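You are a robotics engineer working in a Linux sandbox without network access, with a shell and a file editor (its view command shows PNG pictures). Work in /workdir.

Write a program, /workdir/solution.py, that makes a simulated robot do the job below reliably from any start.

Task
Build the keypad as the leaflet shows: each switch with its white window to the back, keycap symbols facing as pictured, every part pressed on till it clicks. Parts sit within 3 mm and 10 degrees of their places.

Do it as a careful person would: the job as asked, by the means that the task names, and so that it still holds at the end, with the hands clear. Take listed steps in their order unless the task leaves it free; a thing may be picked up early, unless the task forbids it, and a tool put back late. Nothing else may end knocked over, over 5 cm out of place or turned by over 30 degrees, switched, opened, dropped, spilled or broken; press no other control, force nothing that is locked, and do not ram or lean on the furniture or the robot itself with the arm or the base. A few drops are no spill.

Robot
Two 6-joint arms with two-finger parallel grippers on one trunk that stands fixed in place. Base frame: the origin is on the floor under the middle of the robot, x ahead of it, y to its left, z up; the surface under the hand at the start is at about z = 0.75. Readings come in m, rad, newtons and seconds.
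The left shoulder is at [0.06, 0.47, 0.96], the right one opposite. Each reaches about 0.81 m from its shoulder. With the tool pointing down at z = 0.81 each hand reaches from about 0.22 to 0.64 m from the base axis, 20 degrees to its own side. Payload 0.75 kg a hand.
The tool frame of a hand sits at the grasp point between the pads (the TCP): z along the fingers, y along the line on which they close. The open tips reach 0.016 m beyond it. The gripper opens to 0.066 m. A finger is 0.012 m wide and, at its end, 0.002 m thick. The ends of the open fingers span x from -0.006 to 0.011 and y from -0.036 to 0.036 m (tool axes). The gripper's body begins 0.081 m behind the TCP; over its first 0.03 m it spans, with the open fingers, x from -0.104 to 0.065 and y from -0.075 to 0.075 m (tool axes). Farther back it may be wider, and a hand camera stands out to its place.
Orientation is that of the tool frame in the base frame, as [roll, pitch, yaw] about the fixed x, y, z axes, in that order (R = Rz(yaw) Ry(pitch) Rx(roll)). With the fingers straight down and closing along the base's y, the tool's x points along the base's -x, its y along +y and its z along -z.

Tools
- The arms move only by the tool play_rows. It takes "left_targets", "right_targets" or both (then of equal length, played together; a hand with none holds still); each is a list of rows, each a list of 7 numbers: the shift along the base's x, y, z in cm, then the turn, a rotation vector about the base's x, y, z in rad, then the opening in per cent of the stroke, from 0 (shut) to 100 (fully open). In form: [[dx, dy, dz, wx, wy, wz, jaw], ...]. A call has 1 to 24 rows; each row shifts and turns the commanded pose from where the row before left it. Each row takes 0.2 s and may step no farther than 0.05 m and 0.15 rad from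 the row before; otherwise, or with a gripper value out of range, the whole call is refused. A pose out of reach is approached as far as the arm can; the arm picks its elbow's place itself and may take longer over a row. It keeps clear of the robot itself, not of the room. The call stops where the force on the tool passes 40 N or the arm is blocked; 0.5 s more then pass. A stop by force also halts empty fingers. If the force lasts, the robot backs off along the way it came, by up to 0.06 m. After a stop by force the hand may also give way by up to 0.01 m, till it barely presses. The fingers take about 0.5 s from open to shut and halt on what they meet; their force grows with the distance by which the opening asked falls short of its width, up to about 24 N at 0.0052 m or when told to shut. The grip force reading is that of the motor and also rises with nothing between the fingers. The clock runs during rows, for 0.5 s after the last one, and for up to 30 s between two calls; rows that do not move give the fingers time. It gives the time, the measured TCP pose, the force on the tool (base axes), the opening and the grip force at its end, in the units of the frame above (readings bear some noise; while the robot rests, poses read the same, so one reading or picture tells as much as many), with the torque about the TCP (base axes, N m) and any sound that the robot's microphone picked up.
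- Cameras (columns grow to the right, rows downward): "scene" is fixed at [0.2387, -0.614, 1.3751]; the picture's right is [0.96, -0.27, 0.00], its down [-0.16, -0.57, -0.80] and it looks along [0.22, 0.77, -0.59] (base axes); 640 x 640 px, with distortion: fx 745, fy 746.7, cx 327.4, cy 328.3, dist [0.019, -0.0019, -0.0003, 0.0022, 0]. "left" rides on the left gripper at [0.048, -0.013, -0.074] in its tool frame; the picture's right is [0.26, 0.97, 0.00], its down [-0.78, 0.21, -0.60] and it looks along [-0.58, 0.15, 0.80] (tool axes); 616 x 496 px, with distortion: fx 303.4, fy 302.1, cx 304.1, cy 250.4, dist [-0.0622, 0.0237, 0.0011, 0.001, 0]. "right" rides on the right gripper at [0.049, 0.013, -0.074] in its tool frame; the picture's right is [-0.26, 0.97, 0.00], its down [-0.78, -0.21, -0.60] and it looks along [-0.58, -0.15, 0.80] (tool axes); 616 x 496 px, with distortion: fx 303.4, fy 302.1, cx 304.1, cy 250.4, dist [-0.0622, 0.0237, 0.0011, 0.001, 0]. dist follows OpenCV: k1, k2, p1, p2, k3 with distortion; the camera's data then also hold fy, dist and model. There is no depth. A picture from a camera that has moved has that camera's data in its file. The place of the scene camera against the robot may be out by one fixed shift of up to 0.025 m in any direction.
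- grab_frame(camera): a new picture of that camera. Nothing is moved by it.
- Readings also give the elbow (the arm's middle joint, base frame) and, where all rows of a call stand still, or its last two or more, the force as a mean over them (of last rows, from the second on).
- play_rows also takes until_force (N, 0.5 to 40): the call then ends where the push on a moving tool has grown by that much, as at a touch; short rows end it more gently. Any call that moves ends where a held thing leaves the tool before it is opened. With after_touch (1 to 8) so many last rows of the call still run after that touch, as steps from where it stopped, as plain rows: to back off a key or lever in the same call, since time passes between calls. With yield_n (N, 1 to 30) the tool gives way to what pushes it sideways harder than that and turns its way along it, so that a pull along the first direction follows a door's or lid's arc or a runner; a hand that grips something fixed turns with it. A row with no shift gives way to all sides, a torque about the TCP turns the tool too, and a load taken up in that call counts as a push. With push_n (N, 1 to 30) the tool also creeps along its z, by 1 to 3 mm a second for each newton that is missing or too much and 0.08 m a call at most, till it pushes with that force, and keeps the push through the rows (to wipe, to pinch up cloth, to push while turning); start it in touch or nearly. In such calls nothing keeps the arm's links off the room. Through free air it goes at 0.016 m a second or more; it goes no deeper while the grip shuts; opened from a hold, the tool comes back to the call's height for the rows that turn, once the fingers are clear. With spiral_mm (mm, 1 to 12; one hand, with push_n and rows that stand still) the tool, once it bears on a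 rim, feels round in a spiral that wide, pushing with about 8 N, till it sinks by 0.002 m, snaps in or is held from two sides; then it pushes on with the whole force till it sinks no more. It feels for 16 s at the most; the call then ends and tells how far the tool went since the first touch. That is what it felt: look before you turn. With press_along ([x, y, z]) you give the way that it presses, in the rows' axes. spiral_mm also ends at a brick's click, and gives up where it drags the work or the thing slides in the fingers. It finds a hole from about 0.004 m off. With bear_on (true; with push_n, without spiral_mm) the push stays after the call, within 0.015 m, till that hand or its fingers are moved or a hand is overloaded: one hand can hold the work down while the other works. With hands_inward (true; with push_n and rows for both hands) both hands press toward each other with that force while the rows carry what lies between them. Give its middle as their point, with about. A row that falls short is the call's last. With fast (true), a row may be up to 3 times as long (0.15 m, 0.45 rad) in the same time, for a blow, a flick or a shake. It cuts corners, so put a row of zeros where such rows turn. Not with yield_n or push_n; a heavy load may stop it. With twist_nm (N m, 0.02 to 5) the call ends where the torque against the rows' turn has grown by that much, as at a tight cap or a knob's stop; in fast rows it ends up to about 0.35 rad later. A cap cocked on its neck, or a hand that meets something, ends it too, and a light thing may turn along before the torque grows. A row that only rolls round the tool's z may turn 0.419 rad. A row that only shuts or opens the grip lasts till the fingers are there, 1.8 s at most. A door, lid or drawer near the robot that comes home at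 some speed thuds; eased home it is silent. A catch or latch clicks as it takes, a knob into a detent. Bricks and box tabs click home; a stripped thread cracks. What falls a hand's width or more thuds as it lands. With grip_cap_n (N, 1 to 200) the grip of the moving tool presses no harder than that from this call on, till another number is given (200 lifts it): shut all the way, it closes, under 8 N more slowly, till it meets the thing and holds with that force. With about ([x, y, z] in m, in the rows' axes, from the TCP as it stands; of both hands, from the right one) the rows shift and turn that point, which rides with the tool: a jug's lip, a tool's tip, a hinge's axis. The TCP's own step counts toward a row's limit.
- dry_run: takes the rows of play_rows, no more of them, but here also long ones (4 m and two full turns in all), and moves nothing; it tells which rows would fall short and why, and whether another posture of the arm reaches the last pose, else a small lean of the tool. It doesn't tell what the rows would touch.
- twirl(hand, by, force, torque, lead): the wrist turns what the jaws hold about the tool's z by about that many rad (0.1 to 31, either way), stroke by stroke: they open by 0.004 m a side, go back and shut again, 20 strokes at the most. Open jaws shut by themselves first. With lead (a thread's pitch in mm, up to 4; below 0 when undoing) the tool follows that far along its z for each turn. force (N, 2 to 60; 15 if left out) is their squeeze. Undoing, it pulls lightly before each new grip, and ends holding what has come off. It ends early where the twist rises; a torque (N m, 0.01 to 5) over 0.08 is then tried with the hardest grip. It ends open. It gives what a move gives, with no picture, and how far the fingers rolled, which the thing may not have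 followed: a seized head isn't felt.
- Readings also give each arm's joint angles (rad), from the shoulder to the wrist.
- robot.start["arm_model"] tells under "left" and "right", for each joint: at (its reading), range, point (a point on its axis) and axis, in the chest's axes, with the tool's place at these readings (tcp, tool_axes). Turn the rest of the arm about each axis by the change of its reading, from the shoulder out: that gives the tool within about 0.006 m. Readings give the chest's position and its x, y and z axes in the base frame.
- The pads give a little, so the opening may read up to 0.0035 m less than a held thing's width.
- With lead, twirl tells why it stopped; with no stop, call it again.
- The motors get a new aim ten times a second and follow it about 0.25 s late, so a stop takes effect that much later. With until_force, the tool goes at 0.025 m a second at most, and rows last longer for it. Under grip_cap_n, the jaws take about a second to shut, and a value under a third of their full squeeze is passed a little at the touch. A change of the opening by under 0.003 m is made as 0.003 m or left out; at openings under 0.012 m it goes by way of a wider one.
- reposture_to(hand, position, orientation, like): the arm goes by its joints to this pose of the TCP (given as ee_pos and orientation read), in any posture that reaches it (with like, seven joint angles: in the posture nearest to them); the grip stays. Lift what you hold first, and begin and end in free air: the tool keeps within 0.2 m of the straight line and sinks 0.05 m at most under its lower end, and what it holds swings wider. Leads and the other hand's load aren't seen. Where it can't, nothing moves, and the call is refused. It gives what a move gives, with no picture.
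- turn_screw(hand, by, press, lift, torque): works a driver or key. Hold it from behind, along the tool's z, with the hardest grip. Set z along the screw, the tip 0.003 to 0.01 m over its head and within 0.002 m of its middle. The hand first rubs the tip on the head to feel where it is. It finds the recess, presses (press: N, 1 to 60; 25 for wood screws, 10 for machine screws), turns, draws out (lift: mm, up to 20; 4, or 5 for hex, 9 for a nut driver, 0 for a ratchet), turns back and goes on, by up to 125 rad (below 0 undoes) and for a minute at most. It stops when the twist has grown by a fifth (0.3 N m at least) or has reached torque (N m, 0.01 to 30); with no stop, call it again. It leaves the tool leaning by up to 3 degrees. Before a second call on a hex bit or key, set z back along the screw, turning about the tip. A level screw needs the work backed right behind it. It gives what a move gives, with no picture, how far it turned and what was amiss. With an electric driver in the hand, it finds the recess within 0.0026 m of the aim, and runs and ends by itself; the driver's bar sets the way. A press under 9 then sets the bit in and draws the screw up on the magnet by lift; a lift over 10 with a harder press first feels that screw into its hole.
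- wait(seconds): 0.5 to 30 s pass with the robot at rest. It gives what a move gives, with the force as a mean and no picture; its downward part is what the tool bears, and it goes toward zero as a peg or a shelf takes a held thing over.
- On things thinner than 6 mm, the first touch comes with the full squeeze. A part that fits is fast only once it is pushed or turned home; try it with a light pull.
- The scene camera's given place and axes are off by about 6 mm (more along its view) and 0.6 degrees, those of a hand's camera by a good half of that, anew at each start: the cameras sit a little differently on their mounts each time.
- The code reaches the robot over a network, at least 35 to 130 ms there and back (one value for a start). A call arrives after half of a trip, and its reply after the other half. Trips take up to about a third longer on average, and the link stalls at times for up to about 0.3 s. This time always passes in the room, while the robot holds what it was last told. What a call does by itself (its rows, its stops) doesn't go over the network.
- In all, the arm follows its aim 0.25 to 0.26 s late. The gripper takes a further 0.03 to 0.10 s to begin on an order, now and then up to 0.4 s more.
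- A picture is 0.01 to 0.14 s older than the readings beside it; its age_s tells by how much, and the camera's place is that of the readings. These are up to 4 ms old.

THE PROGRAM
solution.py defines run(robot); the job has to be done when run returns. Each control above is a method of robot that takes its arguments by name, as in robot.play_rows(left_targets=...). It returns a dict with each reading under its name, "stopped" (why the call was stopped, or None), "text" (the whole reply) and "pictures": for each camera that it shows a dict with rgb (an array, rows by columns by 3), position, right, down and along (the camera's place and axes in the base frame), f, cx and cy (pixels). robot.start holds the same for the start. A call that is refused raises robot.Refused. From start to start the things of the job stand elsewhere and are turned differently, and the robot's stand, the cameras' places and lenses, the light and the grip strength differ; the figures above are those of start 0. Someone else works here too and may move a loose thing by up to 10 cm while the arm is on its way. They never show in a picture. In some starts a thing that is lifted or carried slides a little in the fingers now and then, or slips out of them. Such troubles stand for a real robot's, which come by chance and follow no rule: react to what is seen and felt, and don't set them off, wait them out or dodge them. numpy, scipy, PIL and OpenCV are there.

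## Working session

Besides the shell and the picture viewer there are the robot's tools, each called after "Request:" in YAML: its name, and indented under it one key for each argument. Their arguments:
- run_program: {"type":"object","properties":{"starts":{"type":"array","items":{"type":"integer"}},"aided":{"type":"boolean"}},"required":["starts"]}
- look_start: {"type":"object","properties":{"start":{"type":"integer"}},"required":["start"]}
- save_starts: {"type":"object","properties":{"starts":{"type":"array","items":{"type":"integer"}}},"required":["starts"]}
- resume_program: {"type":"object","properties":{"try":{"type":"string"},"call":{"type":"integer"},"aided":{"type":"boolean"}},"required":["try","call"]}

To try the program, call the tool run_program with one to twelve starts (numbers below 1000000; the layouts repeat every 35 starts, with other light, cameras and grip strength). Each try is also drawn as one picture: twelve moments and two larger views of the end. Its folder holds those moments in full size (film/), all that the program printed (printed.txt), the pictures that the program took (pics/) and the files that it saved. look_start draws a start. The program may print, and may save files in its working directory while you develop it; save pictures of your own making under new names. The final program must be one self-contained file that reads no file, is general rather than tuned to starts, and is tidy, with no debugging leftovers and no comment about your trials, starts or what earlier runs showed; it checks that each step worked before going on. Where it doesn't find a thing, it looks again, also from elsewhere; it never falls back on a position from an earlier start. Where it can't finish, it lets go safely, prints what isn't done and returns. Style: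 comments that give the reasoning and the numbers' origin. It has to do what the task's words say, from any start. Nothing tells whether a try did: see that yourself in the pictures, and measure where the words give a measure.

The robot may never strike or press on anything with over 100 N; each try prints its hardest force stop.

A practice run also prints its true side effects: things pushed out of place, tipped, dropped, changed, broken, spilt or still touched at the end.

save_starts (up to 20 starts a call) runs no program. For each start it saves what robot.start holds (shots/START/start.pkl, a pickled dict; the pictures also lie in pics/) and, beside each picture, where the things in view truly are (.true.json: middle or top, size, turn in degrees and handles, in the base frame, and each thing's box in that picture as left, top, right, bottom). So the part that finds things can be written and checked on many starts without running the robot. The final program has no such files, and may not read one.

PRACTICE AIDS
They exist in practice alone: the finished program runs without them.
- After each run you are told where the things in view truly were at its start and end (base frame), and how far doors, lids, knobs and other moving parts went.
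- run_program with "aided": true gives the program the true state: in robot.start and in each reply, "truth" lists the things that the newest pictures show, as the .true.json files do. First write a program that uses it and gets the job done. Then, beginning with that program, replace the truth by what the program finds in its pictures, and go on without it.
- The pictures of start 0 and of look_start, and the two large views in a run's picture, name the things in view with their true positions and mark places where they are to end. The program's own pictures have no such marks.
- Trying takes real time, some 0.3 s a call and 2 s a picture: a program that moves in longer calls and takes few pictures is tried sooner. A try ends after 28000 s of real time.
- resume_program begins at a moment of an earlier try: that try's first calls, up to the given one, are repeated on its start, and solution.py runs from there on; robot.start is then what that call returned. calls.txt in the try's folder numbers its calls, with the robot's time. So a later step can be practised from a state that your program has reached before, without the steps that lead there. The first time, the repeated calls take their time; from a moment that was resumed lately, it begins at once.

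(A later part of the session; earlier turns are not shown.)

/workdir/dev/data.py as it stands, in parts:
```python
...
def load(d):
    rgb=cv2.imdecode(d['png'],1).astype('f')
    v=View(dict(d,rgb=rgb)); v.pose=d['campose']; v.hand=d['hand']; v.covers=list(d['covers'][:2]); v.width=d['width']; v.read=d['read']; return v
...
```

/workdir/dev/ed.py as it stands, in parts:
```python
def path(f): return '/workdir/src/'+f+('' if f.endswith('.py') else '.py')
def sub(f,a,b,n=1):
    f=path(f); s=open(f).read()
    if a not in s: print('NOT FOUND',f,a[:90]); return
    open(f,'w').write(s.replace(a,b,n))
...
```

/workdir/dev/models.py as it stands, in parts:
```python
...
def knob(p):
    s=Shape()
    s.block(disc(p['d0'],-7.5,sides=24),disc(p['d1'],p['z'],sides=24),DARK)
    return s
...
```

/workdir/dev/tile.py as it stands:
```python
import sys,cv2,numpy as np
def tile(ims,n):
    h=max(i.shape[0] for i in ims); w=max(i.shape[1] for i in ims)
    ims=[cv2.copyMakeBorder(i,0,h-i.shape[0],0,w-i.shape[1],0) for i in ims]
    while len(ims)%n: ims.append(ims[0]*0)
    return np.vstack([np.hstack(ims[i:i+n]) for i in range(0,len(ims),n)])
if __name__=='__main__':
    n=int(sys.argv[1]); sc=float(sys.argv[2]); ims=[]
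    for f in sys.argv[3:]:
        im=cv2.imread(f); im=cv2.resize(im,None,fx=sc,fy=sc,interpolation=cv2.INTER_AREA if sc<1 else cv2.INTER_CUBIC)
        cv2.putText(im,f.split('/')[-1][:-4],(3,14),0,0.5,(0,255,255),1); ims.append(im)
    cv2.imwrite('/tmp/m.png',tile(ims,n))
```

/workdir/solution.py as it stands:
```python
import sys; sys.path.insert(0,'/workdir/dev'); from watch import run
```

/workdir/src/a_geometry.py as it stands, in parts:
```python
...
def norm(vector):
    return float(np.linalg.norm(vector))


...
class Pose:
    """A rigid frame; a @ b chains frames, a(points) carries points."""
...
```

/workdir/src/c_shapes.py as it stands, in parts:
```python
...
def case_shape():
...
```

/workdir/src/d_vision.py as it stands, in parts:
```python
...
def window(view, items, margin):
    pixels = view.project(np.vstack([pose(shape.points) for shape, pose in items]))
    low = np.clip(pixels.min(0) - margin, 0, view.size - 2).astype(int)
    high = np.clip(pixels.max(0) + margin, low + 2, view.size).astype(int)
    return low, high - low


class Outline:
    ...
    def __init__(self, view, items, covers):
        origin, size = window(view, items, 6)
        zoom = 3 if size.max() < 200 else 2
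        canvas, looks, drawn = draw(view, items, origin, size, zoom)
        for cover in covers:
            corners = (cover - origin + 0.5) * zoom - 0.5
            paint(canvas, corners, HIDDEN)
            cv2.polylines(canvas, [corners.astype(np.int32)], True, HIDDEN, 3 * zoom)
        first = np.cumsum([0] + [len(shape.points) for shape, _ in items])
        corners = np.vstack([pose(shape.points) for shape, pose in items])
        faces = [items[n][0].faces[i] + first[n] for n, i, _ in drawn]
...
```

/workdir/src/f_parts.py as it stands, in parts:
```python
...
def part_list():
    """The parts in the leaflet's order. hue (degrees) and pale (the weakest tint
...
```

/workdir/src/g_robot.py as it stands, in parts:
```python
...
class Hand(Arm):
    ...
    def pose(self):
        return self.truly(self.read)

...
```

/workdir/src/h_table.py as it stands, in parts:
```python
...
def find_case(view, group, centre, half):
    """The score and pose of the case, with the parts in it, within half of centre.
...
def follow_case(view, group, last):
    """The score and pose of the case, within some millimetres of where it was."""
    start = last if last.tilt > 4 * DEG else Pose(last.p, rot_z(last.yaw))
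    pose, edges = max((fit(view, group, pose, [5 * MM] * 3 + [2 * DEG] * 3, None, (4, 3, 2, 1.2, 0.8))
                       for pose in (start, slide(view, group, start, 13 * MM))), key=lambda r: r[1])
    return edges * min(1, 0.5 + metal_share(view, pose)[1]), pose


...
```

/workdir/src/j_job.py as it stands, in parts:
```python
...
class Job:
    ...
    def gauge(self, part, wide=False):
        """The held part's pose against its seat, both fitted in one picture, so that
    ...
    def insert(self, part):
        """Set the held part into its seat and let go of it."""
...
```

```bash
cd /workdir && cat src/j_*.py
```

```text
from i_plan import *  #DEV
def note(*words): pass  #DEV
# ----------------------------------------------------------------- the job

# Fingertip places and leans from which the left hand's camera sees all of its side.
SURVEY = [(0.34, 0.27, -12), (0.42, 0.27, 15), (0.40, 0.08, 15), (0.32, 0.07, -10)]
SURVEY_HEIGHT = 0.22
SETBACKS = (Trouble, Blocked)


class Job:
    """Builds the keypad. One arm, the builder, sets all parts; the case and any part
    that it cannot take squarely are first ferried into its steady reach."""

    def __init__(self, robot):
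        self.hands = [Hand(robot, side) for side in ("left", "right")]
        self.parts, self.seated = part_list(), []
        self.case = Part("case", "case", case_shape(), 53.8)
        self.plan = Planner()
        self.plan.case, self.plan.loose = self.case, list(self.parts)
        self.out = list(self.hands)
        self.views, self.surveys = [], 0

    # ---- moving and looking

    def park(self, hand):
        hand.go(*self.plan.way(hand, Pose([0.3, 0.5 * hand.sign, 1.0], pointing(0))))
        self.out.remove(hand)

    def travel(self, hand, goal, jaw=None):
        """The arms hold each other off, so only one is out over the table at a time."""
        for other in [other for other in self.out if other is not hand]:
            self.park(other)
        self.out = [hand]
        hand.go(*self.plan.way(hand, goal), jaw=None if hand.held else jaw)
        if norm(goal.p - hand.pose.p) > 0.03:
            raise Trouble("the arm fell short")

    def look_at(self, place, distance, hand=None, anew=False):
        hands = [hand] if hand else self.hands
        options = [(self.plan.vantage(hand, place, distance, anew), hand) for hand in hands]
        (_, pose), hand = min(options, key=lambda o: o[0][0] + 0.7 * (o[1] not in self.out))
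        self.travel(hand, pose, STROKE)
        view = hand.look(hand.frames)
        self.plan.table.note(Table.plan(view))
        return hand, view

    def survey(self):
        """Look the whole table over with both hands, each time from other places."""
        shift = 0.025 * np.array([np.sin(2 * self.surveys), np.sin(4.5 * self.surveys), 0])
        self.surveys += 1
        self.views = []
        for hand in sorted(self.hands, key=lambda hand: hand not in self.out):
            views = []
            for x, y, lean in SURVEY:
                # The camera is toed in by 15 degrees.
                self.travel(hand, Pose(shift + [x, y * hand.sign, TABLE + SURVEY_HEIGHT],
                                       pointing(-15 * DEG * hand.sign, lean * DEG)), STROKE)
                views.append(hand.look())
            if not hand.calibrated:
                hand.calibrate(views)
                note("calibrated", hand.side, hand.finger_score, hand.gains * 100, [v.grain for v in views], hand.frames)  #DEV
            self.views += [(hand, view) for view in views]
        self.read_survey()

    def read_survey(self):
        views = [hand.place_view(view) for hand, view in self.views]
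        self.plan.table = Table(views)
        for part in self.plan.loose:
            part.leads = leads(views, part, self.plan.table)
            if part.hue is None:
                # The other parts have grey in them too; the knob is last in the list.
                others = [other.pose.p for other in self.plan.loose[:-1] if other.pose]
                part.leads.sort(key=lambda lead: any(norm(lead - other) < 0.015 for other in others))
            part.pose = Pose(part.leads[0]) if part.leads else None
        self.case.leads = case_leads(views, self.group(), self.plan.table)
        note("survey", self)  #DEV

    def group(self):
        """The case with the parts in it, drawn from the bottom up."""
        return [(self.case.shape, Pose())] + [(part.shape, part.seat) for part in self.seated]

    def find(self, thing, hand=None):
        """Follow the leads till a close look shows the thing; when they run out, survey
        again. Gives the hand that saw it, and its view."""
        distance = 0.21 if thing is self.case else 0.16
        for attempt in range(4):
            for step in range(5):
                if not thing.leads:
                    break
                place = thing.leads.pop(0)
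                score, pose, seer, view = self.spot(thing, place, distance, hand)
                if score < thing.clear and (step == 0 or score > thing.doubtful):
                    # Glare and shadows look different from another side.
                    score, pose, seer, view = best([
                        (score, pose, seer, view), self.spot(thing, place, distance + 0.03, hand, True)])
                if score < thing.doubtful:
                    continue
                if norm((pose.p - place)[:2]) < 0.04:
                    thing.pose, thing.leads = pose, [pose.p]
                    return seer, view
                thing.leads.insert(0, pose.p)
                thing.missed = []
            if attempt < 3:
                self.survey()
        raise Trouble(f"the {thing.name} is not to be seen")

    def spot(self, thing, place, distance, hand, anew=False):
        """Look for the thing as far from place as it may have been moved. Gives its
        score and pose, the hand that looked, and the view."""
        hand, view = self.look_at(place, distance, hand, anew)
        if thing is self.case:
            score, pose = find_case(view, self.group(), place, 0.11)
        else:
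            seen = sorted(sightings(view, thing, self.plan.table), key=lambda sighting: -sighting[0])
            places = [other for _, other in seen if norm(other - place) < 0.13][:3]
            if all(norm(other - place) > 0.012 for other in places):
                places.append(place)
            score, pose = best(recognise(view, thing, other) for other in places)
        note("spot", thing, score, pose)  #DEV
        return score, pose, hand, view

    def track(self, view, thing):
        """Refine the thing's pose from a closer view; gives the score."""
        if thing is self.case:
            score, pose = follow_case(view, self.group(), thing.pose)
        else:
            score, pose = follow(view, thing)
        note("track", thing, score, pose)  #DEV
        if score < thing.doubtful:
            raise Trouble(f"the {thing.name} is no longer there")
        thing.pose, thing.leads = pose, [pose.p]
        return score

    # ---- taking and setting down

    def sight(self, view, thing, R, final):
        """Track the thing; gives the score, and the tool axes turned along with it."""
        before = thing.pose.R
        score = self.track(view, thing)
        tip = swing(before[:, 2], thing.pose.R[:, 2])
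        spin = 0 if thing.kind == "knob" else Pose(R=(rot(tip) @ before).T @ thing.pose.R).yaw
        if norm(tip) > 30 * DEG or final and abs(spin) > 45 * DEG:
            raise Trouble(f"the {thing.name} lies otherwise than it seemed")
        if thing.pose.tilt < 10 * DEG:
            return score, rot_z(wrap(4 * spin) / 4) @ R
        return score, rot(final * (tip + spin * before[:, 2]) / 2) @ R

    def take(self, hand, thing, R, final=False):
        """Close in on the thing with these tool axes, looking twice, and grip it."""
        thing.missed.append(R[:, 1])
        # A hand that is rolled sideways has one finger close to the table.
        jaw = min(thing.width + (0.016 if abs(R[2, 1]) < 0.2 else 0.01), STROKE)
        gap = thing.top + DEPTH[thing.kind] + 0.006
        self.travel(hand, backed(self.plan.hold(thing, R), 0.04), jaw + 0.012)
        far_score, R = self.sight(hand.look(hand.frames), thing, R, final)
        far = thing.pose.p
        hand.go(backed(self.plan.hold(thing, R), gap), stride=0.01)
        view = hand.look(hand.frames)
        score, R = self.sight(view, thing, R, final)
        # Distance is judged from size; the clearer of the two views counts more.
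        thing.pose.p += (ramp(far_score - score, 0.1, 0.5)
                         * (view.beside(view.project(thing.pose.p), far) - thing.pose.p))
        goal = self.plan.hold(thing, R)
        if norm(np.cross(goal.p - hand.pose.p, R[:, 2])) > 2.5 * MM:
            hand.go(backed(goal, gap), stride=0.006)
        hand.go(backed(goal, 3 * MM), stride=0.005, jaw=jaw)
        if R[2, 2] < -0.99:
            hand.reach(goal, 1 * MM, 0.6 * MM)
        else:
            hand.go(goal, stride=0.003)
            if norm(goal.p - hand.pose.p) > 1.5 * MM:
                hand.go(goal, stride=0.003)
        at = hand.pose
        hand.grip(0)
        note("gripped", thing, hand.width * 1000, (at.p - goal.p) * 1000)  #DEV
        # Askew, a square part is held by its corners; by its stem, a switch reads 3 mm.
        if not 0.7 * thing.width < hand.width < 1.5 * thing.width:
            raise Trouble(f"the {thing.name} was not gripped")
        hand.held, hand.held_at = thing, hand.pose.inv() @ thing.pose
        hand.held_at.p[1] = 0
        hand.go(hand.pose.moved(0.03 * UP), stride=0.015)
        self.check_grip(hand)
        thing.missed.pop()

    @staticmethod
    def check_grip(hand):
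        if hand.width < 0.7 * hand.held.width:
            raise Trouble(f"the {hand.held.name} slipped out")

    def set_down(self, hand, place, R):
        """The arm is soft, so aiming 2 mm under the table lands the thing with 1 or 2 N."""
        thing = hand.held
        lying = Pose(R=R) @ hand.held_at
        goal = Pose(place - lying.p + (lying.p[2] - thing.floor(lying)) * UP, R)
        self.plan.shunned.append(place)
        self.travel(hand, goal.moved(0.035 * UP))
        self.check_grip(hand)
        hand.go(goal.moved(0.008 * UP), stride=0.01)
        hand.go(goal.moved(-0.002 * UP), stride=0.003, free=False)
        note("set down", thing, (hand.pose.p - goal.p) * 1000, hand.force, (hand.pose @ hand.held_at).tilt / DEG)  #DEV
        if hand.pose.p[2] > goal.p[2] + 0.012:
            raise Trouble(f"the {thing.name} does not get down to the table")
        self.plan.shunned.pop()
        self.let_go(hand)
        thing.missed = []

    def let_go(self, hand):
        """Take the load off, open a little and draw the fingers out the way they point."""
        if hand.held:
            hand.held.pose = hand.pose @ hand.held_at
            hand.held.leads = [hand.held.pose.p]
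        hand.held = None
        hand.aim = hand.q + SAG
        hand.grip(hand.width + 0.009)
        hand.go(backed(hand.pose, 0.012), hand.pose.moved(0.03 * UP - 0.012 * hand.pose.R[:, 2]),
                stride=0.008)

    def ferry(self, thing, cost, hand, R, place, final):
        note("ferry", thing, cost, hand, R, place, final)  #DEV
        if cost > 50:
            raise Trouble(f"no safe way to move the {thing.name}")
        self.take(hand, thing, R)
        self.set_down(hand, place, final)

    def put_aside(self, hand):
        """Stand what the hand holds on a place that a fresh look shows to be bare."""
        def berth():
            thing, spots = hand.held, self.plan.spots(hand.held)
            options = [self.plan.berth(hand, thing, spots, lean) for lean in LEANS]
            options = [(cost + self.plan.tilt_cost(thing, Pose(R=R @ hand.held_at.R).tilt), place, R)
                       for cost, place, R in options if place is not None]
            if not options:
                raise Trouble("no bare place")
            return min(options, key=lambda option: option[0])[1:]

        hand.go(hand.pose.moved(0.025 * UP), stride=0.008)
        self.look_at(berth()[0], 0.2, hand)
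        self.set_down(hand, *berth())

    def recover(self):
        """After a setback: empty the hand without dropping anything, and lift it clear."""
        for hand in list(self.out):
            for _ in range(4):
                try:
                    hand.play([hand.q + SAG])
                    if hand.held and hand.width > 0.6 * hand.held.width:
                        self.put_aside(hand)
                    else:
                        self.let_go(hand)
                    break
                except SETBACKS as setback:
                    print("While recovering:", setback)

    def persist(self, step, *things):
        """Try a step till it works, eight times at most."""
        for _ in range(8):
            try:
                step(*things)
                return True
            except SETBACKS as setback:
                print("Setback:", setback)
                note("SETBACK", setback)  #DEV
                self.recover()
        return False

    # ---- building

    def prepare(self):
        """Survey, level both hands on the case, and choose the builder."""
        self.survey()
        for hand in sorted(self.hands, key=lambda hand: hand not in self.out):
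            _, view = self.find(self.case, hand)
            self.case.pose = hand.level(view, self.case.pose)
            note("level", hand.side, hand.lean / DEG, hand.rise * 1000)  #DEV
        self.read_survey()
        self.case.leads.insert(0, self.case.pose.p)
        costs = []
        for hand in self.hands:
            self.plan.builder = hand
            costs.append(min(self.plan.bench_cost(hand, self.case.pose),
                             self.plan.ferry(self.hands, self.case)[0] + 1)
                         + sum(hand.span(part.pose.p) > 0.62 for part in self.parts if part.pose) / 2)
        self.plan.builder = self.hands[np.argmin(costs)]
        note("builder", np.array(costs))  #DEV

    def ready_case(self):
        """Have the case lie flat where the builder is steady, as far as there is room."""
        builder = self.plan.builder
        for moves in range(4):
            hand, view = self.find(self.case, builder if builder.span(self.case.pose.p) < 0.6 else None)
            # A tilt that shows on two bare places in turn is the hand's own.
            if moves and self.case.pose.tilt < (4 * DEG if moves == 1 else 12 * DEG):
                self.case.pose = hand.level(view, self.case.pose)
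                note("level", hand.side, hand.lean / DEG, hand.rise * 1000)  #DEV
            here = self.plan.bench_cost(builder, self.case.pose) + 20 * (self.case.pose.tilt > 4 * DEG)
            if here < 1.5:
                return
            move = self.plan.ferry(self.hands, self.case)
            if here < min(move[0] + 1, 15):
                return
            self.ferry(self.case, *move)
        raise Trouble("no good place for the case")

    def gauge(self, part, wide=False):
        """The held part's pose against its seat, both fitted in one picture, so that
        the arm's errors drop out."""
        hand = self.plan.builder
        self.check_grip(hand)
        view = hand.look(hand.frames)
        score, pose = in_hand(view, part, hand.held_at, hand.sign)
        note("in hand", part, score, view, pose)  #DEV
        if score < 0.7 * part.doubtful:
            raise Trouble(f"the {part.name} has turned in the fingers")
        hand.held_at = view.hand.inv() @ pose
        if part.kind == "switch" and hand.held_at.p[2] < -4.3 * MM:
            raise Trouble(f"the {part.name} has slid up between the fingers")
        view.covers[-1] = silhouette(view, part.shape, pose)
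        self.track(view, self.case)
        offset = self.case.pose.inv() @ pose
        offset.p[:2] -= part.seat.p[:2]
        note("gauge", part, offset, hand.force)  #DEV
        return offset

    def over_seat(self, part, height):
        seat = self.case.pose @ Pose(np.r_[part.seat.p[:2], height])
        return seat @ self.plan.builder.held_at.inv()

    def line_up(self, part):
        """Bring the held part square over its seat, 5 mm above the rim."""
        hand = self.plan.builder
        for _ in range(4):
            hand.go(self.over_seat(part, part.rim + 5 * MM), stride=0.008)
            offset = self.gauge(part)
            if norm(offset.p[:2]) < 4 * MM and offset.tilt < 2.5 * DEG:
                return

    def feel_in(self, part):
        """Land the part with 2 or 3 N and stir it till it sinks. The arm wanders by a
        millimetre, more than the fit allows, and a harder push would drag the case."""
        hand = self.plan.builder
        rim = self.over_seat(part, part.rim)
        miss = rim.minus(hand.pose)
        hover = hand.q + hand.joint_step(miss[:3], miss[5]) + SAG
        dip = np.eye(6)[1] * (BAND[1] + 3.5 * MM / hand.span(rim.p))
        rest = hover + dip
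        hand.play([hover + dip / 2, rest, rest])
        for radius in (3, 4, 5, 4, 0):
            miss = rim.p - hand.pose.p
            note("landed", -self.case.pose.R.T @ miss * 1000, hand.force)  #DEV
            if miss[2] > part.sink or not radius:
                break
            rest = rest + hand.joint_step([miss[0] / 2, miss[1] / 2, 0])
            sizes = np.interp(range(12), [-1, 1, 8, 11], [0, radius * MM, radius * MM, 0])
            hand.play([rest + hand.joint_step(rot_z(k * np.pi / 3)[:, 0] * size)
                       for k, size in enumerate(sizes)])
        return self.gauge(part)

    def press(self):
        """Press down, harder step by step, till something clicks; parts take 13 to 19 N."""
        hand = self.plan.builder
        rest, last = hand.aim.copy(), 0
        for force in (14, 19, 24, 29):
            if hand.clicked():
                break
            hand.play([rest + hand.load(f) for f in np.linspace(last, force, 4)])
            note("press", force, hand.force, hand.pose.p * 1000, hand.sounds)  #DEV
            last = force
        hand.play([rest + hand.load(last / 2), rest])
        return hand.clicked()

    def above(self, part, height):
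        """The fingertips' pose that high over the seated part, closing from front to back."""
        hand = self.plan.builder
        place = self.case.pose(part.seat.p + (part.top + height) * UP)
        return min((Pose(place, pointing(self.case.pose.yaw + turn)) for turn in (0, np.pi)),
                   key=lambda pose: self.plan.risk(hand, pose) + norm(pose.minus(hand.pose)[3:]) / 3)

    def inspect(self, part):
        """The part's pose against its seat, or None if it does not stand square in it."""
        hand = self.plan.builder
        self.travel(hand, self.above(part, 0.025), 0.05)
        view = hand.look(hand.frames)
        self.track(view, self.case)
        score, offset = at_seat(view, part, self.case.pose)
        note("inspect", part, score, offset)  #DEV
        part.pose = self.case.pose @ part.seat @ offset
        part.leads = [part.pose.p]
        square = (score > 0.7 * part.doubtful and norm(offset.p[:2]) < 3 * MM and offset.tilt < 15 * DEG
                  and (part.kind == "knob" or abs(offset.yaw) < 10 * DEG))
        return offset if square else None

    def press_home(self, part):
        """Press on a part that stands loose in its seat, with the shut fingertips."""
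        hand = self.plan.builder
        self.travel(hand, self.above(part, 0.016), 0)
        hand.reach(self.above(part, 5 * MM), 0.8 * MM, 1.5 * MM)
        hand.sounds = []
        hand.nudge(self.above(part, -2 * MM), stride=0.003, free=False)
        part.clicked = self.press()
        hand.go(hand.pose.moved(0.025 * UP), stride=0.01)

    def insert(self, part):
        """Set the held part into its seat and let go of it."""
        hand = self.plan.builder
        if part.kind == "knob":
            # Any turn of the knob will do, so the wrist takes the easier one.
            R = min((pointing(self.case.pose.yaw + turn) for turn in (0, np.pi)),
                    key=lambda R: abs(hand.joints(Pose(self.case.pose.p, R))[5]))
            hand.held_at.R = R.T @ rot_z(self.case.pose.yaw)
        self.travel(hand, self.over_seat(part, part.rim + 0.04))
        self.gauge(part)
        hand.sounds = []
        for _ in range(4):
            self.line_up(part)
            offset = self.feel_in(part)
            if part.kind == "switch":
                # The fingertips meet the case 1.5 mm before a switch is home.
                part.placed = offset.p[2] < part.rim - 1 * MM
            else:
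                part.placed = norm(offset.p[:2]) < 1.5 * MM and self.press()
            part.clicked = hand.clicked()
            if part.placed or part.clicked:
                part.placed = True
                return self.let_go(hand)
            hand.nudge(self.over_seat(part, part.rim + 8 * MM), stride=0.004)
        raise Trouble(f"the {part.name} does not go in")

    def fetch(self, part):
        """Get the part into the builder's hand, the right way round for its seat."""
        for _ in range(5):
            self.find(part)
            R = self.plan.final_grasp(part)
            if R is not None:
                return self.take(self.plan.builder, part, R, final=True)
            self.ferry(part, *self.plan.ferry(self.hands, part))
        raise Trouble(f"the {part.name} does not come to hand")

    def install(self, part):
        if part.placed:
            self.find(self.case, self.plan.builder)
        else:
            self.ready_case()
            self.fetch(part)
            self.insert(part)
        for _ in range(4):
            offset = self.inspect(part)
            if offset is None:
                break
            if part.clicked:
                return
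            self.press_home(part)
        part.placed = False
        raise Trouble(f"the {part.name} is not home")

    def build(self):
        if not self.persist(self.prepare):
            return
        for part in self.parts:
            if not self.persist(self.install, part):
                return
            self.seated.append(part)
            self.plan.loose.remove(part)
            note("SEATED", part)  #DEV

    def finish(self):
        for hand in list(self.out):
            self.persist(self.park, hand)
        missing = [part.name for part in self.parts if part not in self.seated]
        print("Not done: " + ", ".join(missing) if missing else "The keypad is built.")


def run(robot):
    job = Job(robot)
    job.build()
    job.finish()
```

```bash
cd /workdir && cat > dev/build.py <<'EOF'
"""Concatenate src/ into one self-contained file (drops the lines marked #DEV)."""
import glob,re,sys,ast
out=open('/workdir/src/header.txt').read().rstrip('\n')+'\n'
for f in sorted(glob.glob('/workdir/src/[a-z]_*.py')):
    lines=[l for l in open(f).read().splitlines() if '#DEV' not in l]
    out+='\n'.join(lines).strip('\n')+'\n\n\n'
out=re.sub(r'\n{4,}','\n\n\n',out).rstrip('\n')+'\n'
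ast.parse(out)
dest=sys.argv[1] if len(sys.argv)>1 else '/workdir/solution.py'
open(dest,'w').write(out)
L=out.splitlines()
print(dest,len(L),'lines; long:',[(i+1,len(l)) for i,l in enumerate(L) if len(l)>100])
tree=ast.parse(out)
names=[n.name for n in ast.walk(tree) if isinstance(n,(ast.FunctionDef,ast.ClassDef))]
names+=[t.id for n in tree.body if isinstance(n,ast.Assign) for tt in n.targets for t in ast.walk(tt) if isinstance(t,ast.Name)]
names+=[t.attr for n in ast.walk(tree) if isinstance(n,ast.Assign) for tt in n.targets for t in ast.walk(tt) if isinstance(t,ast.Attribute)]
print('used once:',sorted({n for n in names if len(re.findall(r'\b'+n+r'\b',out))<2}))
for fn in ast.walk(tree):
    if isinstance(fn,ast.FunctionDef):
        loads={n.id for n in ast.walk(fn) if isinstance(n,ast.Name) and isinstance(n.ctx,ast.Load)}
        stores={n.id for n in ast.walk(fn) if isinstance(n,ast.Name) and isinstance(n.ctx,ast.Store)}|{a.arg for a in fn.args.args}
        un=stores-loads-{'_','self'}
        if un: print('unused in',fn.name,un)
EOF
cat > src/header.txt <<'EOF'
"""Builds the three-key keypad: three switches, three keycaps, then the knob.

The arms are soft and their readings are some degrees off, while the parts fit
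to a fraction of a millimetre. So everything is steered by the hand cameras:
drawn models of the case and the parts are fitted to the pictures, a held part is
measured against its seat in one and the same picture, and the last millimetre is
found by touch. A part counts as done when it has clicked and is seen in its seat.
"""
EOF
python dev/build.py /tmp/sol.py; cat dev/o.sh; tail -2 runs/031_start58/out.txt runs/031_start47/out.txt
```

```text
/tmp/sol.py 1882 lines; long: [(744, 101), (1194, 102), (1280, 101), (1334, 105), (1355, 101), (1388, 106), (1496, 101), (1517, 105), (1536, 101), (1647, 101), (1697, 102), (1704, 104), (1708, 103), (1785, 101), (1796, 104)]
used once: ['__call__', '__matmul__']
unused in case_leads {'score'}
unused in calibrate {'score'}
unused in take {'at'}
unused in gauge {'wide'}
#!/bin/bash
# o.sh RUN from to : compact out.txt between views
awk -v a=$2 -v b=$3 '{v=substr($2,2)+0} v>=a && v<=b' runs/$1*/out.txt | grep -v "${4:-zzz}" | sed -E 's/ +/ /g; s/\[ /[/g; s/^[0-9]+s //; s/ switch/S/; s/ cap/C/; s/ F \[.*//' | cut -c1-140tail: option used in invalid context -- 2
```

```bash
cd /workdir && grep -n -E "SETBACK|SEATED|ferry|builder|level" runs/031_start47/out.txt | cut -c1-170; echo; grep -n -E "SETBACK|SEATED|ferry|builder|level" runs/031_start58/out.txt | cut -c1-170
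```

```text
5:36s v8 level right [ 1.5 -0.4  0. ] 0.35
7:49s v9 level left [-2.4  0.1  0. ] 4.23
9:49s v9 builder [3.  6.1]
11:55s v10 ferry case 0.5 left y-55/l-0 -> [330. 200. 750.] y45/l-0
17:77s v13 level left [ 0.9 -0.9  0. ] 0.35
37:113s v21 SEATED blue switch TRUE [ 0.6 -0.1  1. ] y0 T0
40:119s v23 ferry orange switch 0.2 left y-63/l15 -> [310.  80. 750.] y-60/l15
65:177s v33 SEATED orange switch TRUE [0.6 0.3 1. ] y1 T0
68:183s v35 ferry purple switch 0.6 left y154/l-35 -> [430. 360. 750.] y-0/l-35
93:258s v46 SEATED purple switch TRUE [-0.1  0.   1. ] y0 T0
96:264s v48 ferry yellow cap 0.2 left y88/l-15 -> [330.  90. 750.] y-60/l-15
122:325s v57 SEATED yellow cap TRUE [ 0.6  0.6 12. ] y-1 T0
141:358s v65 SEATED green cap TRUE [-0.1 -0.  12. ] y0 T0
144:370s v67 ferry red cap 0.7 right y-17/l27 -> [410. 120. 750.] y60/l35
151:404s v71 SETBACK the red cap is no longer there
155:417s v74 ferry red cap 0.7 left y-51/l-0 -> [310.  60. 750.] y-60/l-0
178:464s v83 SEATED red cap TRUE [-0.1  0.  12. ] y0 T0
181:474s v85 ferry case 2.6 left y-133/l35 -> [430. 130. 750.] y15/l42
183:477s v86 SETBACK the case is no longer there
189:503s v91 ferry knob 0.2 left y104/l-15 -> [330.  90. 750.] y-60/l-15
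213:564s v100 SEATED knob TRUE [ 0.8  0.  10. ] y106 T0

5:37s v8 level right [ 1.1 -0.8  0. ] -1.42
7:50s v9 level left [-0.9 -2.1  0. ] 0.76
9:50s v9 builder [4.1 5.9]
11:56s v10 ferry case 3.1 left y148/l-0 -> [270.  20. 750.] y-90/l-0
17:87s v13 level left [ 0.2 -1.5  0. ] 0.74
37:123s v21 SEATED blue switch TRUE [0.  0.3 1. ] y0 T0
40:129s v23 ferry orange switch 0.2 left y-139/l-15 -> [380. 100. 750.] y-60/l-15
50:162s v29 SETBACK the orange switch has slid up between the fingers
72:216s v39 SEATED orange switch TRUE [0.  0.7 1. ] y0 T0
85:237s v46 SETBACK the purple switch has turned in the fingers
107:288s v56 SEATED purple switch TRUE [ 0.9 -0.   1. ] y0 T0
128:322s v64 SEATED yellow cap TRUE [ 0.  -0.3 12. ] y1 T0
147:353s v72 SEATED green cap TRUE [-0.  -0.7 12. ] y0 T0
170:396s v80 SEATED red cap TRUE [-0.1  0.  12. ] y0 T0
193:433s v90 SEATED knob TRUE [ 0.   0.4 10. ] y1 T0
```

```bash
cd /workdir && tail -n1 runs/031_start58/out.txt; tail -n1 runs/031_start47/out.txt; bash dev/o.sh 031_start47 66 74; bash dev/o.sh 031_start47 83 92; cat dev/ov.py | head -40; python dev/ov.py 031_start47 3 0 69 70 71 84 85 86
```

```text
440s v90 MB 416
569s v100 MB 407
v66 spot case 0.66 [332.5 200.8 772.2] y-134 T1 ERR [2.5 1.8 0.2] y-1 T0
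v67 spot redC 1.54 [485.1 -145.7 756.1] y163 T1 ERR [0.1 0.3 1.1] y4 T0
v67 ferry redC 0.7 right y-17/l27 -> [410. 120. 750.] y60/l35
v68 track redC 1.89 [487.1 -147.5 756.9] y163 T2 ERR [2.1 -1.5 1.9] y4 T0
v69 track redC 1.8 [487.3 -146.2 757.5] y164 T2 ERR [2.3 -0.2 2.5] y5 T0
v69 gripped redC 16.8 [-0.6 0.3 0.3]
v69 set down redC [2.2 -0.7 -0.7] [-5.8 -14. 4.3] 6.14
v70 spot redC 1.9 [410.6 120. 754.6] y-120 T1 ERR [-2.4 0. -0.4] y5 T0
v71 track redC 0.0 none
v71 SETBACK the redC is no longer there
v72 spot case 0.79 [330.2 201.3 772.4] y-134 T1 ERR [0.2 2.3 0.4] y-1 T0
v73 spot redC 1.98 [356.5 125.9 755.1] y-126 T1 ERR [0.5 2.9 0.1] y-1 T0
v74 spot redC 1.72 [357. 125.9 756.2] y-126 T1 ERR [1. 2.9 1.2] y-1 T0
v74 ferry redC 0.7 left y-51/l-0 -> [310. 60. 750.] y-60/l-0
v83 track case 0.55 [332.3 201.9 772.1] y-134 T1 ERR [2.3 2.9 0.1] y-1 T0
v83 inspect redC 1.69 [1. 0.1 2.2] [-0.7 -3.4 0.2] TRUE [-0.1 0. 12. ] y0 T0
v83 SEATED redC TRUE [-0.1 0. 12. ] y0 T0
v84 spot case 0.53 [331.6 199.9 768.8] y-134 T5 ERR [1.6 0.9 -3.2] y-1 T0
v85 spot case 0.55 [327.5 198.1 769.8] y-133 T4 ERR [-2.5 -0.9 -2.2] y-0 T0
v85 ferry case 2.6 left y-133/l35 -> [430. 130. 750.] y15/l42
v86 track case 0.4 [329.1 196.1 773.7] y-133 T2 ERR [-0.9 -2.9 1.7] y-0 T0
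v86 SETBACK the case is no longer there
v87 spot case 0.52 [327.9 198.6 769.8] y-133 T3 ERR [-2.1 -0.4 -2.2] y-0 T0
v88 spot case 0.68 [332.8 200.2 772.5] y-134 T1 ERR [2.8 1.2 0.5] y-1 T0
v89 spot knob 0.0 none
v90 spot knob 0.0 none
v91 spot knob 1.55 [588.8 161.3 758.4] y-1 T0 ERR [0.8 3.3 0.4] y149 T0
v91 ferry knob 0.2 left y104/l-15 -> [330. 90. 750.] y-60/l-15
v92 track knob 1.61 [589.1 161. 755.5] y-0 T0 ERR [1.1 3. -2.5] y150 T0
"""ov.py RUN cols zoom v1 v2 ...: overlays of the fits noted in those views."""
import sys; sys.path.insert(0,'/workdir/dev')
from data import *
from j_job import *
L=runlog(sys.argv[1]); cols=int(sys.argv[2]); half=int(sys.argv[3]); P={p.name:p for p in part_list()}; C=case_shape(); ims=[]
for i in map(int,sys.argv[4:]):
    d=L[i]; v=load(d); N=[n for n in d['notes'] if n[3] is not None]
    items=[(C if n[1]=='case' else P[n[1]].shape,n[3]) for n in N][::-1]
    cov=[v.covers[1 if d['side']=='left' else 0]] if d['held'] else v.covers
    if not N or half==0:
        im=(255*np.clip(v.rgb[:,:,::-1]/np.percentile(v.rgb,99.5),0,1)**.7).astype('uint8').copy()
        if N:
            for u in v.project(Outline(v,items,cov).points): cv2.circle(im,(int(u[0]),int(u[1])),0,(255,255,0),-1)
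    else:
        zoom=max(1,int(220/half)); o=v.project(N[0][3].p).astype(int)-half
        M=np.array([[zoom,0,(0.5-o[0])*zoom-.5],[0,zoom,(0.5-o[1])*zoom-.5]],float)
        im=cv2.warpAffine(v.rgb[:,:,::-1].astype('f'),M,(2*half*zoom,)*2,flags=cv2.INTER_CUBIC)
        im=(255*np.clip(im/max(np.percentile(im,99.7),1),0,1)**.7).astype('uint8')
        for u in (v.project(Outline(v,items,cov).points)-o+.5)*zoom-.5: cv2.circle(im,(int(u[0]*16),int(u[1]*16)),10,(255,255,0),-1,cv2.LINE_AA,4)
    ims.append(label(im,f"v{i} "+' '.join(f"{n[1][:6]} {n[2]:.2f}" for n in d['notes'])))
show(ims,cols)
```

View /tmp/m.png

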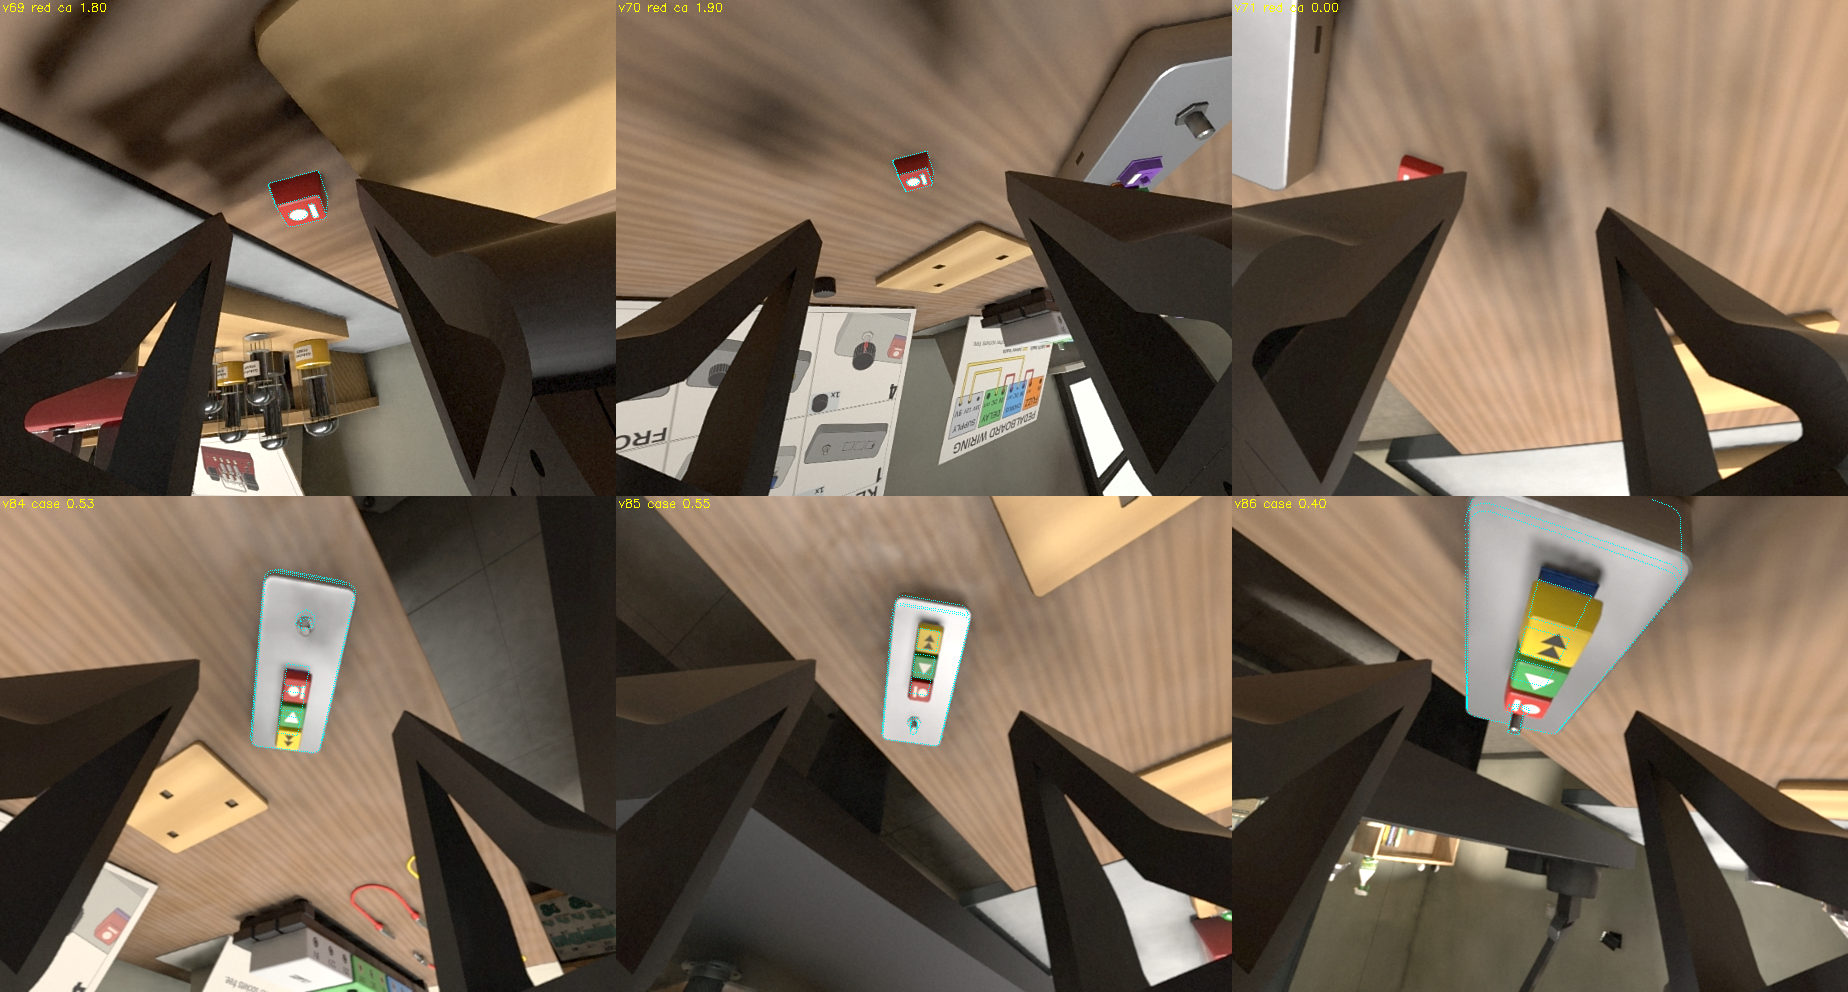

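```bash
cd /workdir && grep -h "inspect" runs/03[01]_*/out.txt runs/029*/out.txt | sed -E 's/ +/ /g; s/\[ /[/g; s/^[0-9]+s //; s/inspect //' | awk '{k=($3=="cap"||$2=="knob")?$3:"sw"; print}' | grep -v "switch" | cut -c1-100; grep -h "inspect" runs/031_*/out.txt | grep switch | sed -E 's/ +/ /g; s/\[ /[/g; s/^[0-9]+s //; s/inspect //' | cut -c1-100; cat dev/data.py
```

```text
v85 yellow cap 1.62 [-0.1 -0. 0.1] [-0.2 -0. 0.3] TRUE [0.4 -0.4 12. ] y0 T0
v59 yellow cap 1.44 [0.9 0.2 1.8] [-2.3 -3.3 0.5] TRUE [0.6 -0.1 12. ] y0 T0
v70 green cap 1.73 [0.1 -0. 0.2] [-0.8 -0.1 0.3] TRUE [-0.8 0.3 12. ] y0 T0
v87 red cap 1.73 [0.4 0.2 -0.8] [0.4 -0.3 0.2] TRUE [-0.1 0. 12. ] y0 T0
v57 yellow cap 1.48 [0.9 0.3 2.2] [-2.4 -3.2 0.2] TRUE [0.6 0.6 12. ] y-1 T0
v65 green cap 1.72 [0.1 -0.1 0.2] [-0.6 -1. 0. ] TRUE [-0.1 -0. 12. ] y0 T0
v83 red cap 1.69 [1. 0.1 2.2] [-0.7 -3.4 0.2] TRUE [-0.1 0. 12. ] y0 T0
v100 knob 1.12 [0.8 0.1 -2.1] [-1.1 2.1 -0.6] TRUE [0.8 0. 10. ] y106 T0
v64 yellow cap 1.57 [-0.3 -0.2 0.6] [1.2 0.5 0.3] TRUE [0. -0.3 12. ] y1 T0
v72 green cap 1.73 [0.1 -0.1 0.4] [1.5 -0.9 -0.6] TRUE [-0. -0.7 12. ] y0 T0
v80 red cap 1.73 [-0.1 0. 0. ] [0.7 -3.2 -0.3] TRUE [-0.1 0. 12. ] y0 T0
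v90 knob 0.99 [0.8 -0. -2.6] [1.2 1.7 0.4] TRUE [0. 0.4 10. ] y1 T0
v20 blue switch 1.73 [-0.2 -0.2 1.4] [-1.4 0.9 0.9] TRUE [0.6 -0.1 2. ] y0 T0
v21 blue switch 1.73 [-0. -0.2 0.2] [-2. 0.5 0.8] TRUE [0.6 -0.1 1. ] y0 T0
v32 orange switch 1.66 [0.3 -0.1 2.2] [-2.1 0.1 1.6] TRUE [0.6 0.3 2. ] y1 T0
v33 orange switch 1.62 [0.4 -0.2 1.2] [-2.8 -0.3 1.3] TRUE [0.6 0.3 1. ] y1 T0
v45 purple switch 1.69 [-0.2 -0.1 1.2] [-2.1 0.9 0.9] TRUE [-0.1 0. 2. ] y0 T0
v46 purple switch 1.78 [0.1 -0.1 0.4] [-2.5 0.3 0.7] TRUE [-0.1 0. 1. ] y0 T0
v20 blue switch 1.5 [0.3 -0. 1. ] [-1.9 -1. 0. ] TRUE [0. 0.3 2. ] y0 T0
v21 blue switch 1.49 [-0.3 -0. 0.6] [0.6 0. 0.2] TRUE [0. 0.3 1. ] y0 T0
v38 orange switch 1.37 [0.6 0. 0.3] [-1.3 -2.1 -0.6] TRUE [0. 0.7 2. ] y0 T0
v39 orange switch 1.51 [0. -0.1 0.1] [-1.8 0.1 -0.7] TRUE [0. 0.7 1. ] y0 T0
v55 purple switch 1.56 [-0.1 0.1 1.9] [-1.2 -0. -0.3] TRUE [-0.1 0. 2. ] y0 T0
v56 purple switch 1.52 [0.6 0.2 -2.2] [-2.3 1.4 0.1] TRUE [0.9 -0. 1. ] y0 T0
import sys; sys.path.insert(0,'/workdir/src'); sys.path.insert(0,'/workdir/dev')
import pickle,glob,numpy as np,cv2
from tile import tile
np.set_printoptions(precision=1,suppress=True,linewidth=170)
def logs(pat):
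    out={}
    for f in sorted(glob.glob(f'/workdir/runs/{pat}/log.pkl')):
        out[f.split('/')[-2]]=pickle.load(open(f,'rb'))
    return out
def tr(d,name): return next((t for t in d['truth'] if t['name']==name),None)
def show(ims,n,f='/tmp/m.png'): cv2.imwrite(f,tile(ims,n))
def label(im,t): im=np.ascontiguousarray(im); cv2.putText(im,t,(2,11),0,0.4,(0,255,255),1); return im
from d_vision import *
def overlay(view,items,zoom=3,half=None,gam=.7,covers=None,pts=None):
    o,s=window(view,items,10)
    if half: o=(o+s//2-half); s=np.array([2*half,2*half])
    M=np.array([[zoom,0,(0.5-o[0])*zoom-.5],[0,zoom,(0.5-o[1])*zoom-.5]],float)
    im=cv2.warpAffine(view.rgb[:,:,::-1].astype('f'),M,tuple(int(v) for v in s*zoom),flags=cv2.INTER_CUBIC)
    im=(255*np.clip(im/max(np.percentile(im,99.7),1),0,1)**gam).astype('uint8')
    line=Outline(view,items,view.covers if covers is None else covers)
    for u in (view.project(line.points)-o+.5)*zoom-.5:
        cv2.circle(im,(int(u[0]*16),int(u[1]*16)),9 if zoom<4 else 14,(255,255,0),-1,cv2.LINE_AA,4)
    return im
def load(d):
    rgb=cv2.imdecode(d['png'],1).astype('f')
    v=View(dict(d,rgb=rgb)); v.pose=d['campose']; v.hand=d['hand']; v.covers=list(d['covers'][:2]); v.width=d['width']; v.read=d['read']; return v
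def runlog(pat): return pickle.load(open(sorted(glob.glob(f'/workdir/runs/{pat}/log.pkl'))[-1],'rb'))
```

```bash
cd /workdir && cat dev/ed.py; cat > dev/cr.py <<'EOF'
"""cr.py RUNS: offline regression of the case fits in logged views (score, tilt, position error)."""
import sys,re; sys.path.insert(0,'/workdir/dev')
from data import *
from j_job import *
import os
P={p.name:p for p in part_list()}; C=case_shape(); rows=[]
for pat in sys.argv[1:]:
  for f in sorted(glob.glob(f'/workdir/runs/{pat}/log.pkl')):
    L=pickle.load(open(f,'rb')); seated={}
    for l in open(os.path.dirname(f)+'/out.txt'):
        m=re.match(r'\d+s v(\d+) SEATED (.*) TRUE',l)
        if m: seated[m[2]]=int(m[1])
    for i,d in enumerate(L):
        for n in d['notes']:
            if n[1]=='case' and n[3] is not None and 'campose' in d:
                v=load(d); v.covers=list(d['covers'])
                g=[(C,Pose())]+[(P[k].shape,P[k].seat) for k in seated if seated[k]<i]
                t=d['truth']['case']
                if n[0]=='track': s,p=follow_case(v,g,n[4])
                else: s,p=find_case(v,g,np.array(t['centre']),0.11)
                rows.append((len(g)-1,n[0]=='track',n[2],s,n[3].tilt/DEG,p.tilt/DEG,(n[3].p[2]-t['centre'][2])*1000-5,(p.p[2]-t['centre'][2])*1000-5))
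                if s<0.5 or p.tilt>3*DEG: print(f.split('/')[-2],i,np.round(rows[-1],2).tolist())
R=np.array(rows)
np.set_printoptions(precision=2)
for k in range(7):
    for tr in (0,1):
        r=R[(R[:,0]==k)&(R[:,1]==tr)]
        if len(r): print(k,'track' if tr else 'spot',len(r),'score',r[:,2:4].mean(0),'tilt',r[:,4:6].mean(0),'z sd',r[:,6:8].std(0))
EOF
python - <<'EOF'
import sys; sys.path.insert(0,'/workdir/dev')
from ed import *
sub('d_vision','''        origin, size = window(view, items, 6)
        zoom = 3''','''        # The first item bears the others, of which the nearer hide the farther.
        items = items[:1] + sorted(items[1:], key=lambda item: -norm(item[1].p - view.pose.p))
        origin, size = window(view, items, 6)
        zoom = 3''')
sub('j_job','def gauge(self, part, wide=False):','def gauge(self, part):')
sub('j_job','"""The case with the parts in it, drawn from the bottom up."""','"""The case with the parts in it."""')
EOF
time python dev/cr.py '031_*' '030_*'
```

```text
def path(f): return '/workdir/src/'+f+('' if f.endswith('.py') else '.py')
def sub(f,a,b,n=1):
    f=path(f); s=open(f).read()
    if a not in s: print('NOT FOUND',f,a[:90]); return
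    open(f,'w').write(s.replace(a,b,n))
def between(f,a,b,new):
    f=path(f); s=open(f).read()
    if a not in s: print('NOT FOUND',f,a[:90]); return
    i=s.index(a); j=s.index(b,i) if b else len(s); open(f,'w').write(s[:i]+new+s[j:])
031_start47 84 [6.0, 0.0, 0.53, 0.53, 4.61, 4.55, -3.17, -3.12]
031_start47 85 [6.0, 0.0, 0.55, 0.55, 4.04, 3.62, -2.19, -0.87]
031_start47 86 [6.0, 1.0, 0.4, 0.33, 1.59, 2.9, 1.7, 0.48]
031_start47 87 [6.0, 0.0, 0.52, 0.53, 3.36, 3.52, -2.15, -1.26]
031_start58 45 [2.0, 1.0, 0.44, 0.44, 0.76, 0.76, -0.46, -0.47]
031_start58 62 [3.0, 1.0, 0.47, 0.48, 0.54, 0.58, -0.46, -0.44]
031_start58 73 [5.0, 0.0, 0.65, 0.52, 0.59, 4.5, -1.23, -3.73]
031_start58 81 [6.0, 0.0, 0.42, 0.43, 6.9, 3.22, -2.19, -1.53]
031_start58 86 [6.0, 1.0, 0.48, 0.5, 3.32, 3.5, -0.65, -0.41]
0 spot 8 score [0.72 0.72] tilt [1.75 0.25] z sd [1.52 0.51]
0 track 14 score [0.68 0.68] tilt [0.95 0.91] z sd [1.25 1.3 ]
1 spot 3 score [0.69 0.69] tilt [0.81 0.83] z sd [0.36 0.36]
1 track 10 score [0.65 0.63] tilt [0.86 0.98] z sd [0.31 0.39]
2 spot 3 score [0.67 0.67] tilt [0.59 0.6 ] z sd [0.29 0.29]
2 track 12 score [0.61 0.61] tilt [0.6  0.61] z sd [0.43 0.43]
3 spot 2 score [0.68 0.68] tilt [0.92 0.93] z sd [0.12 0.12]
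3 track 8 score [0.58 0.59] tilt [1.   1.02] z sd [0.28 0.28]
4 spot 2 score [0.69 0.7 ] tilt [0.4  0.41] z sd [0.11 0.1 ]
4 track 8 score [0.65 0.65] tilt [0.58 0.59] z sd [0.21 0.21]
5 spot 3 score [0.7  0.66] tilt [0.66 1.98] z sd [0.72 1.9 ]
5 track 8 score [0.64 0.65] tilt [0.8 0.8] z sd [0.32 0.33]
6 spot 6 score [0.54 0.55] tilt [3.72 3.06] z sd [1.27 1.11]
6 track 10 score [0.59 0.59] tilt [1.01 1.16] z sd [0.86 0.65]
real	0m23.214s
user	0m23.636s
sys	0m0.208s
```

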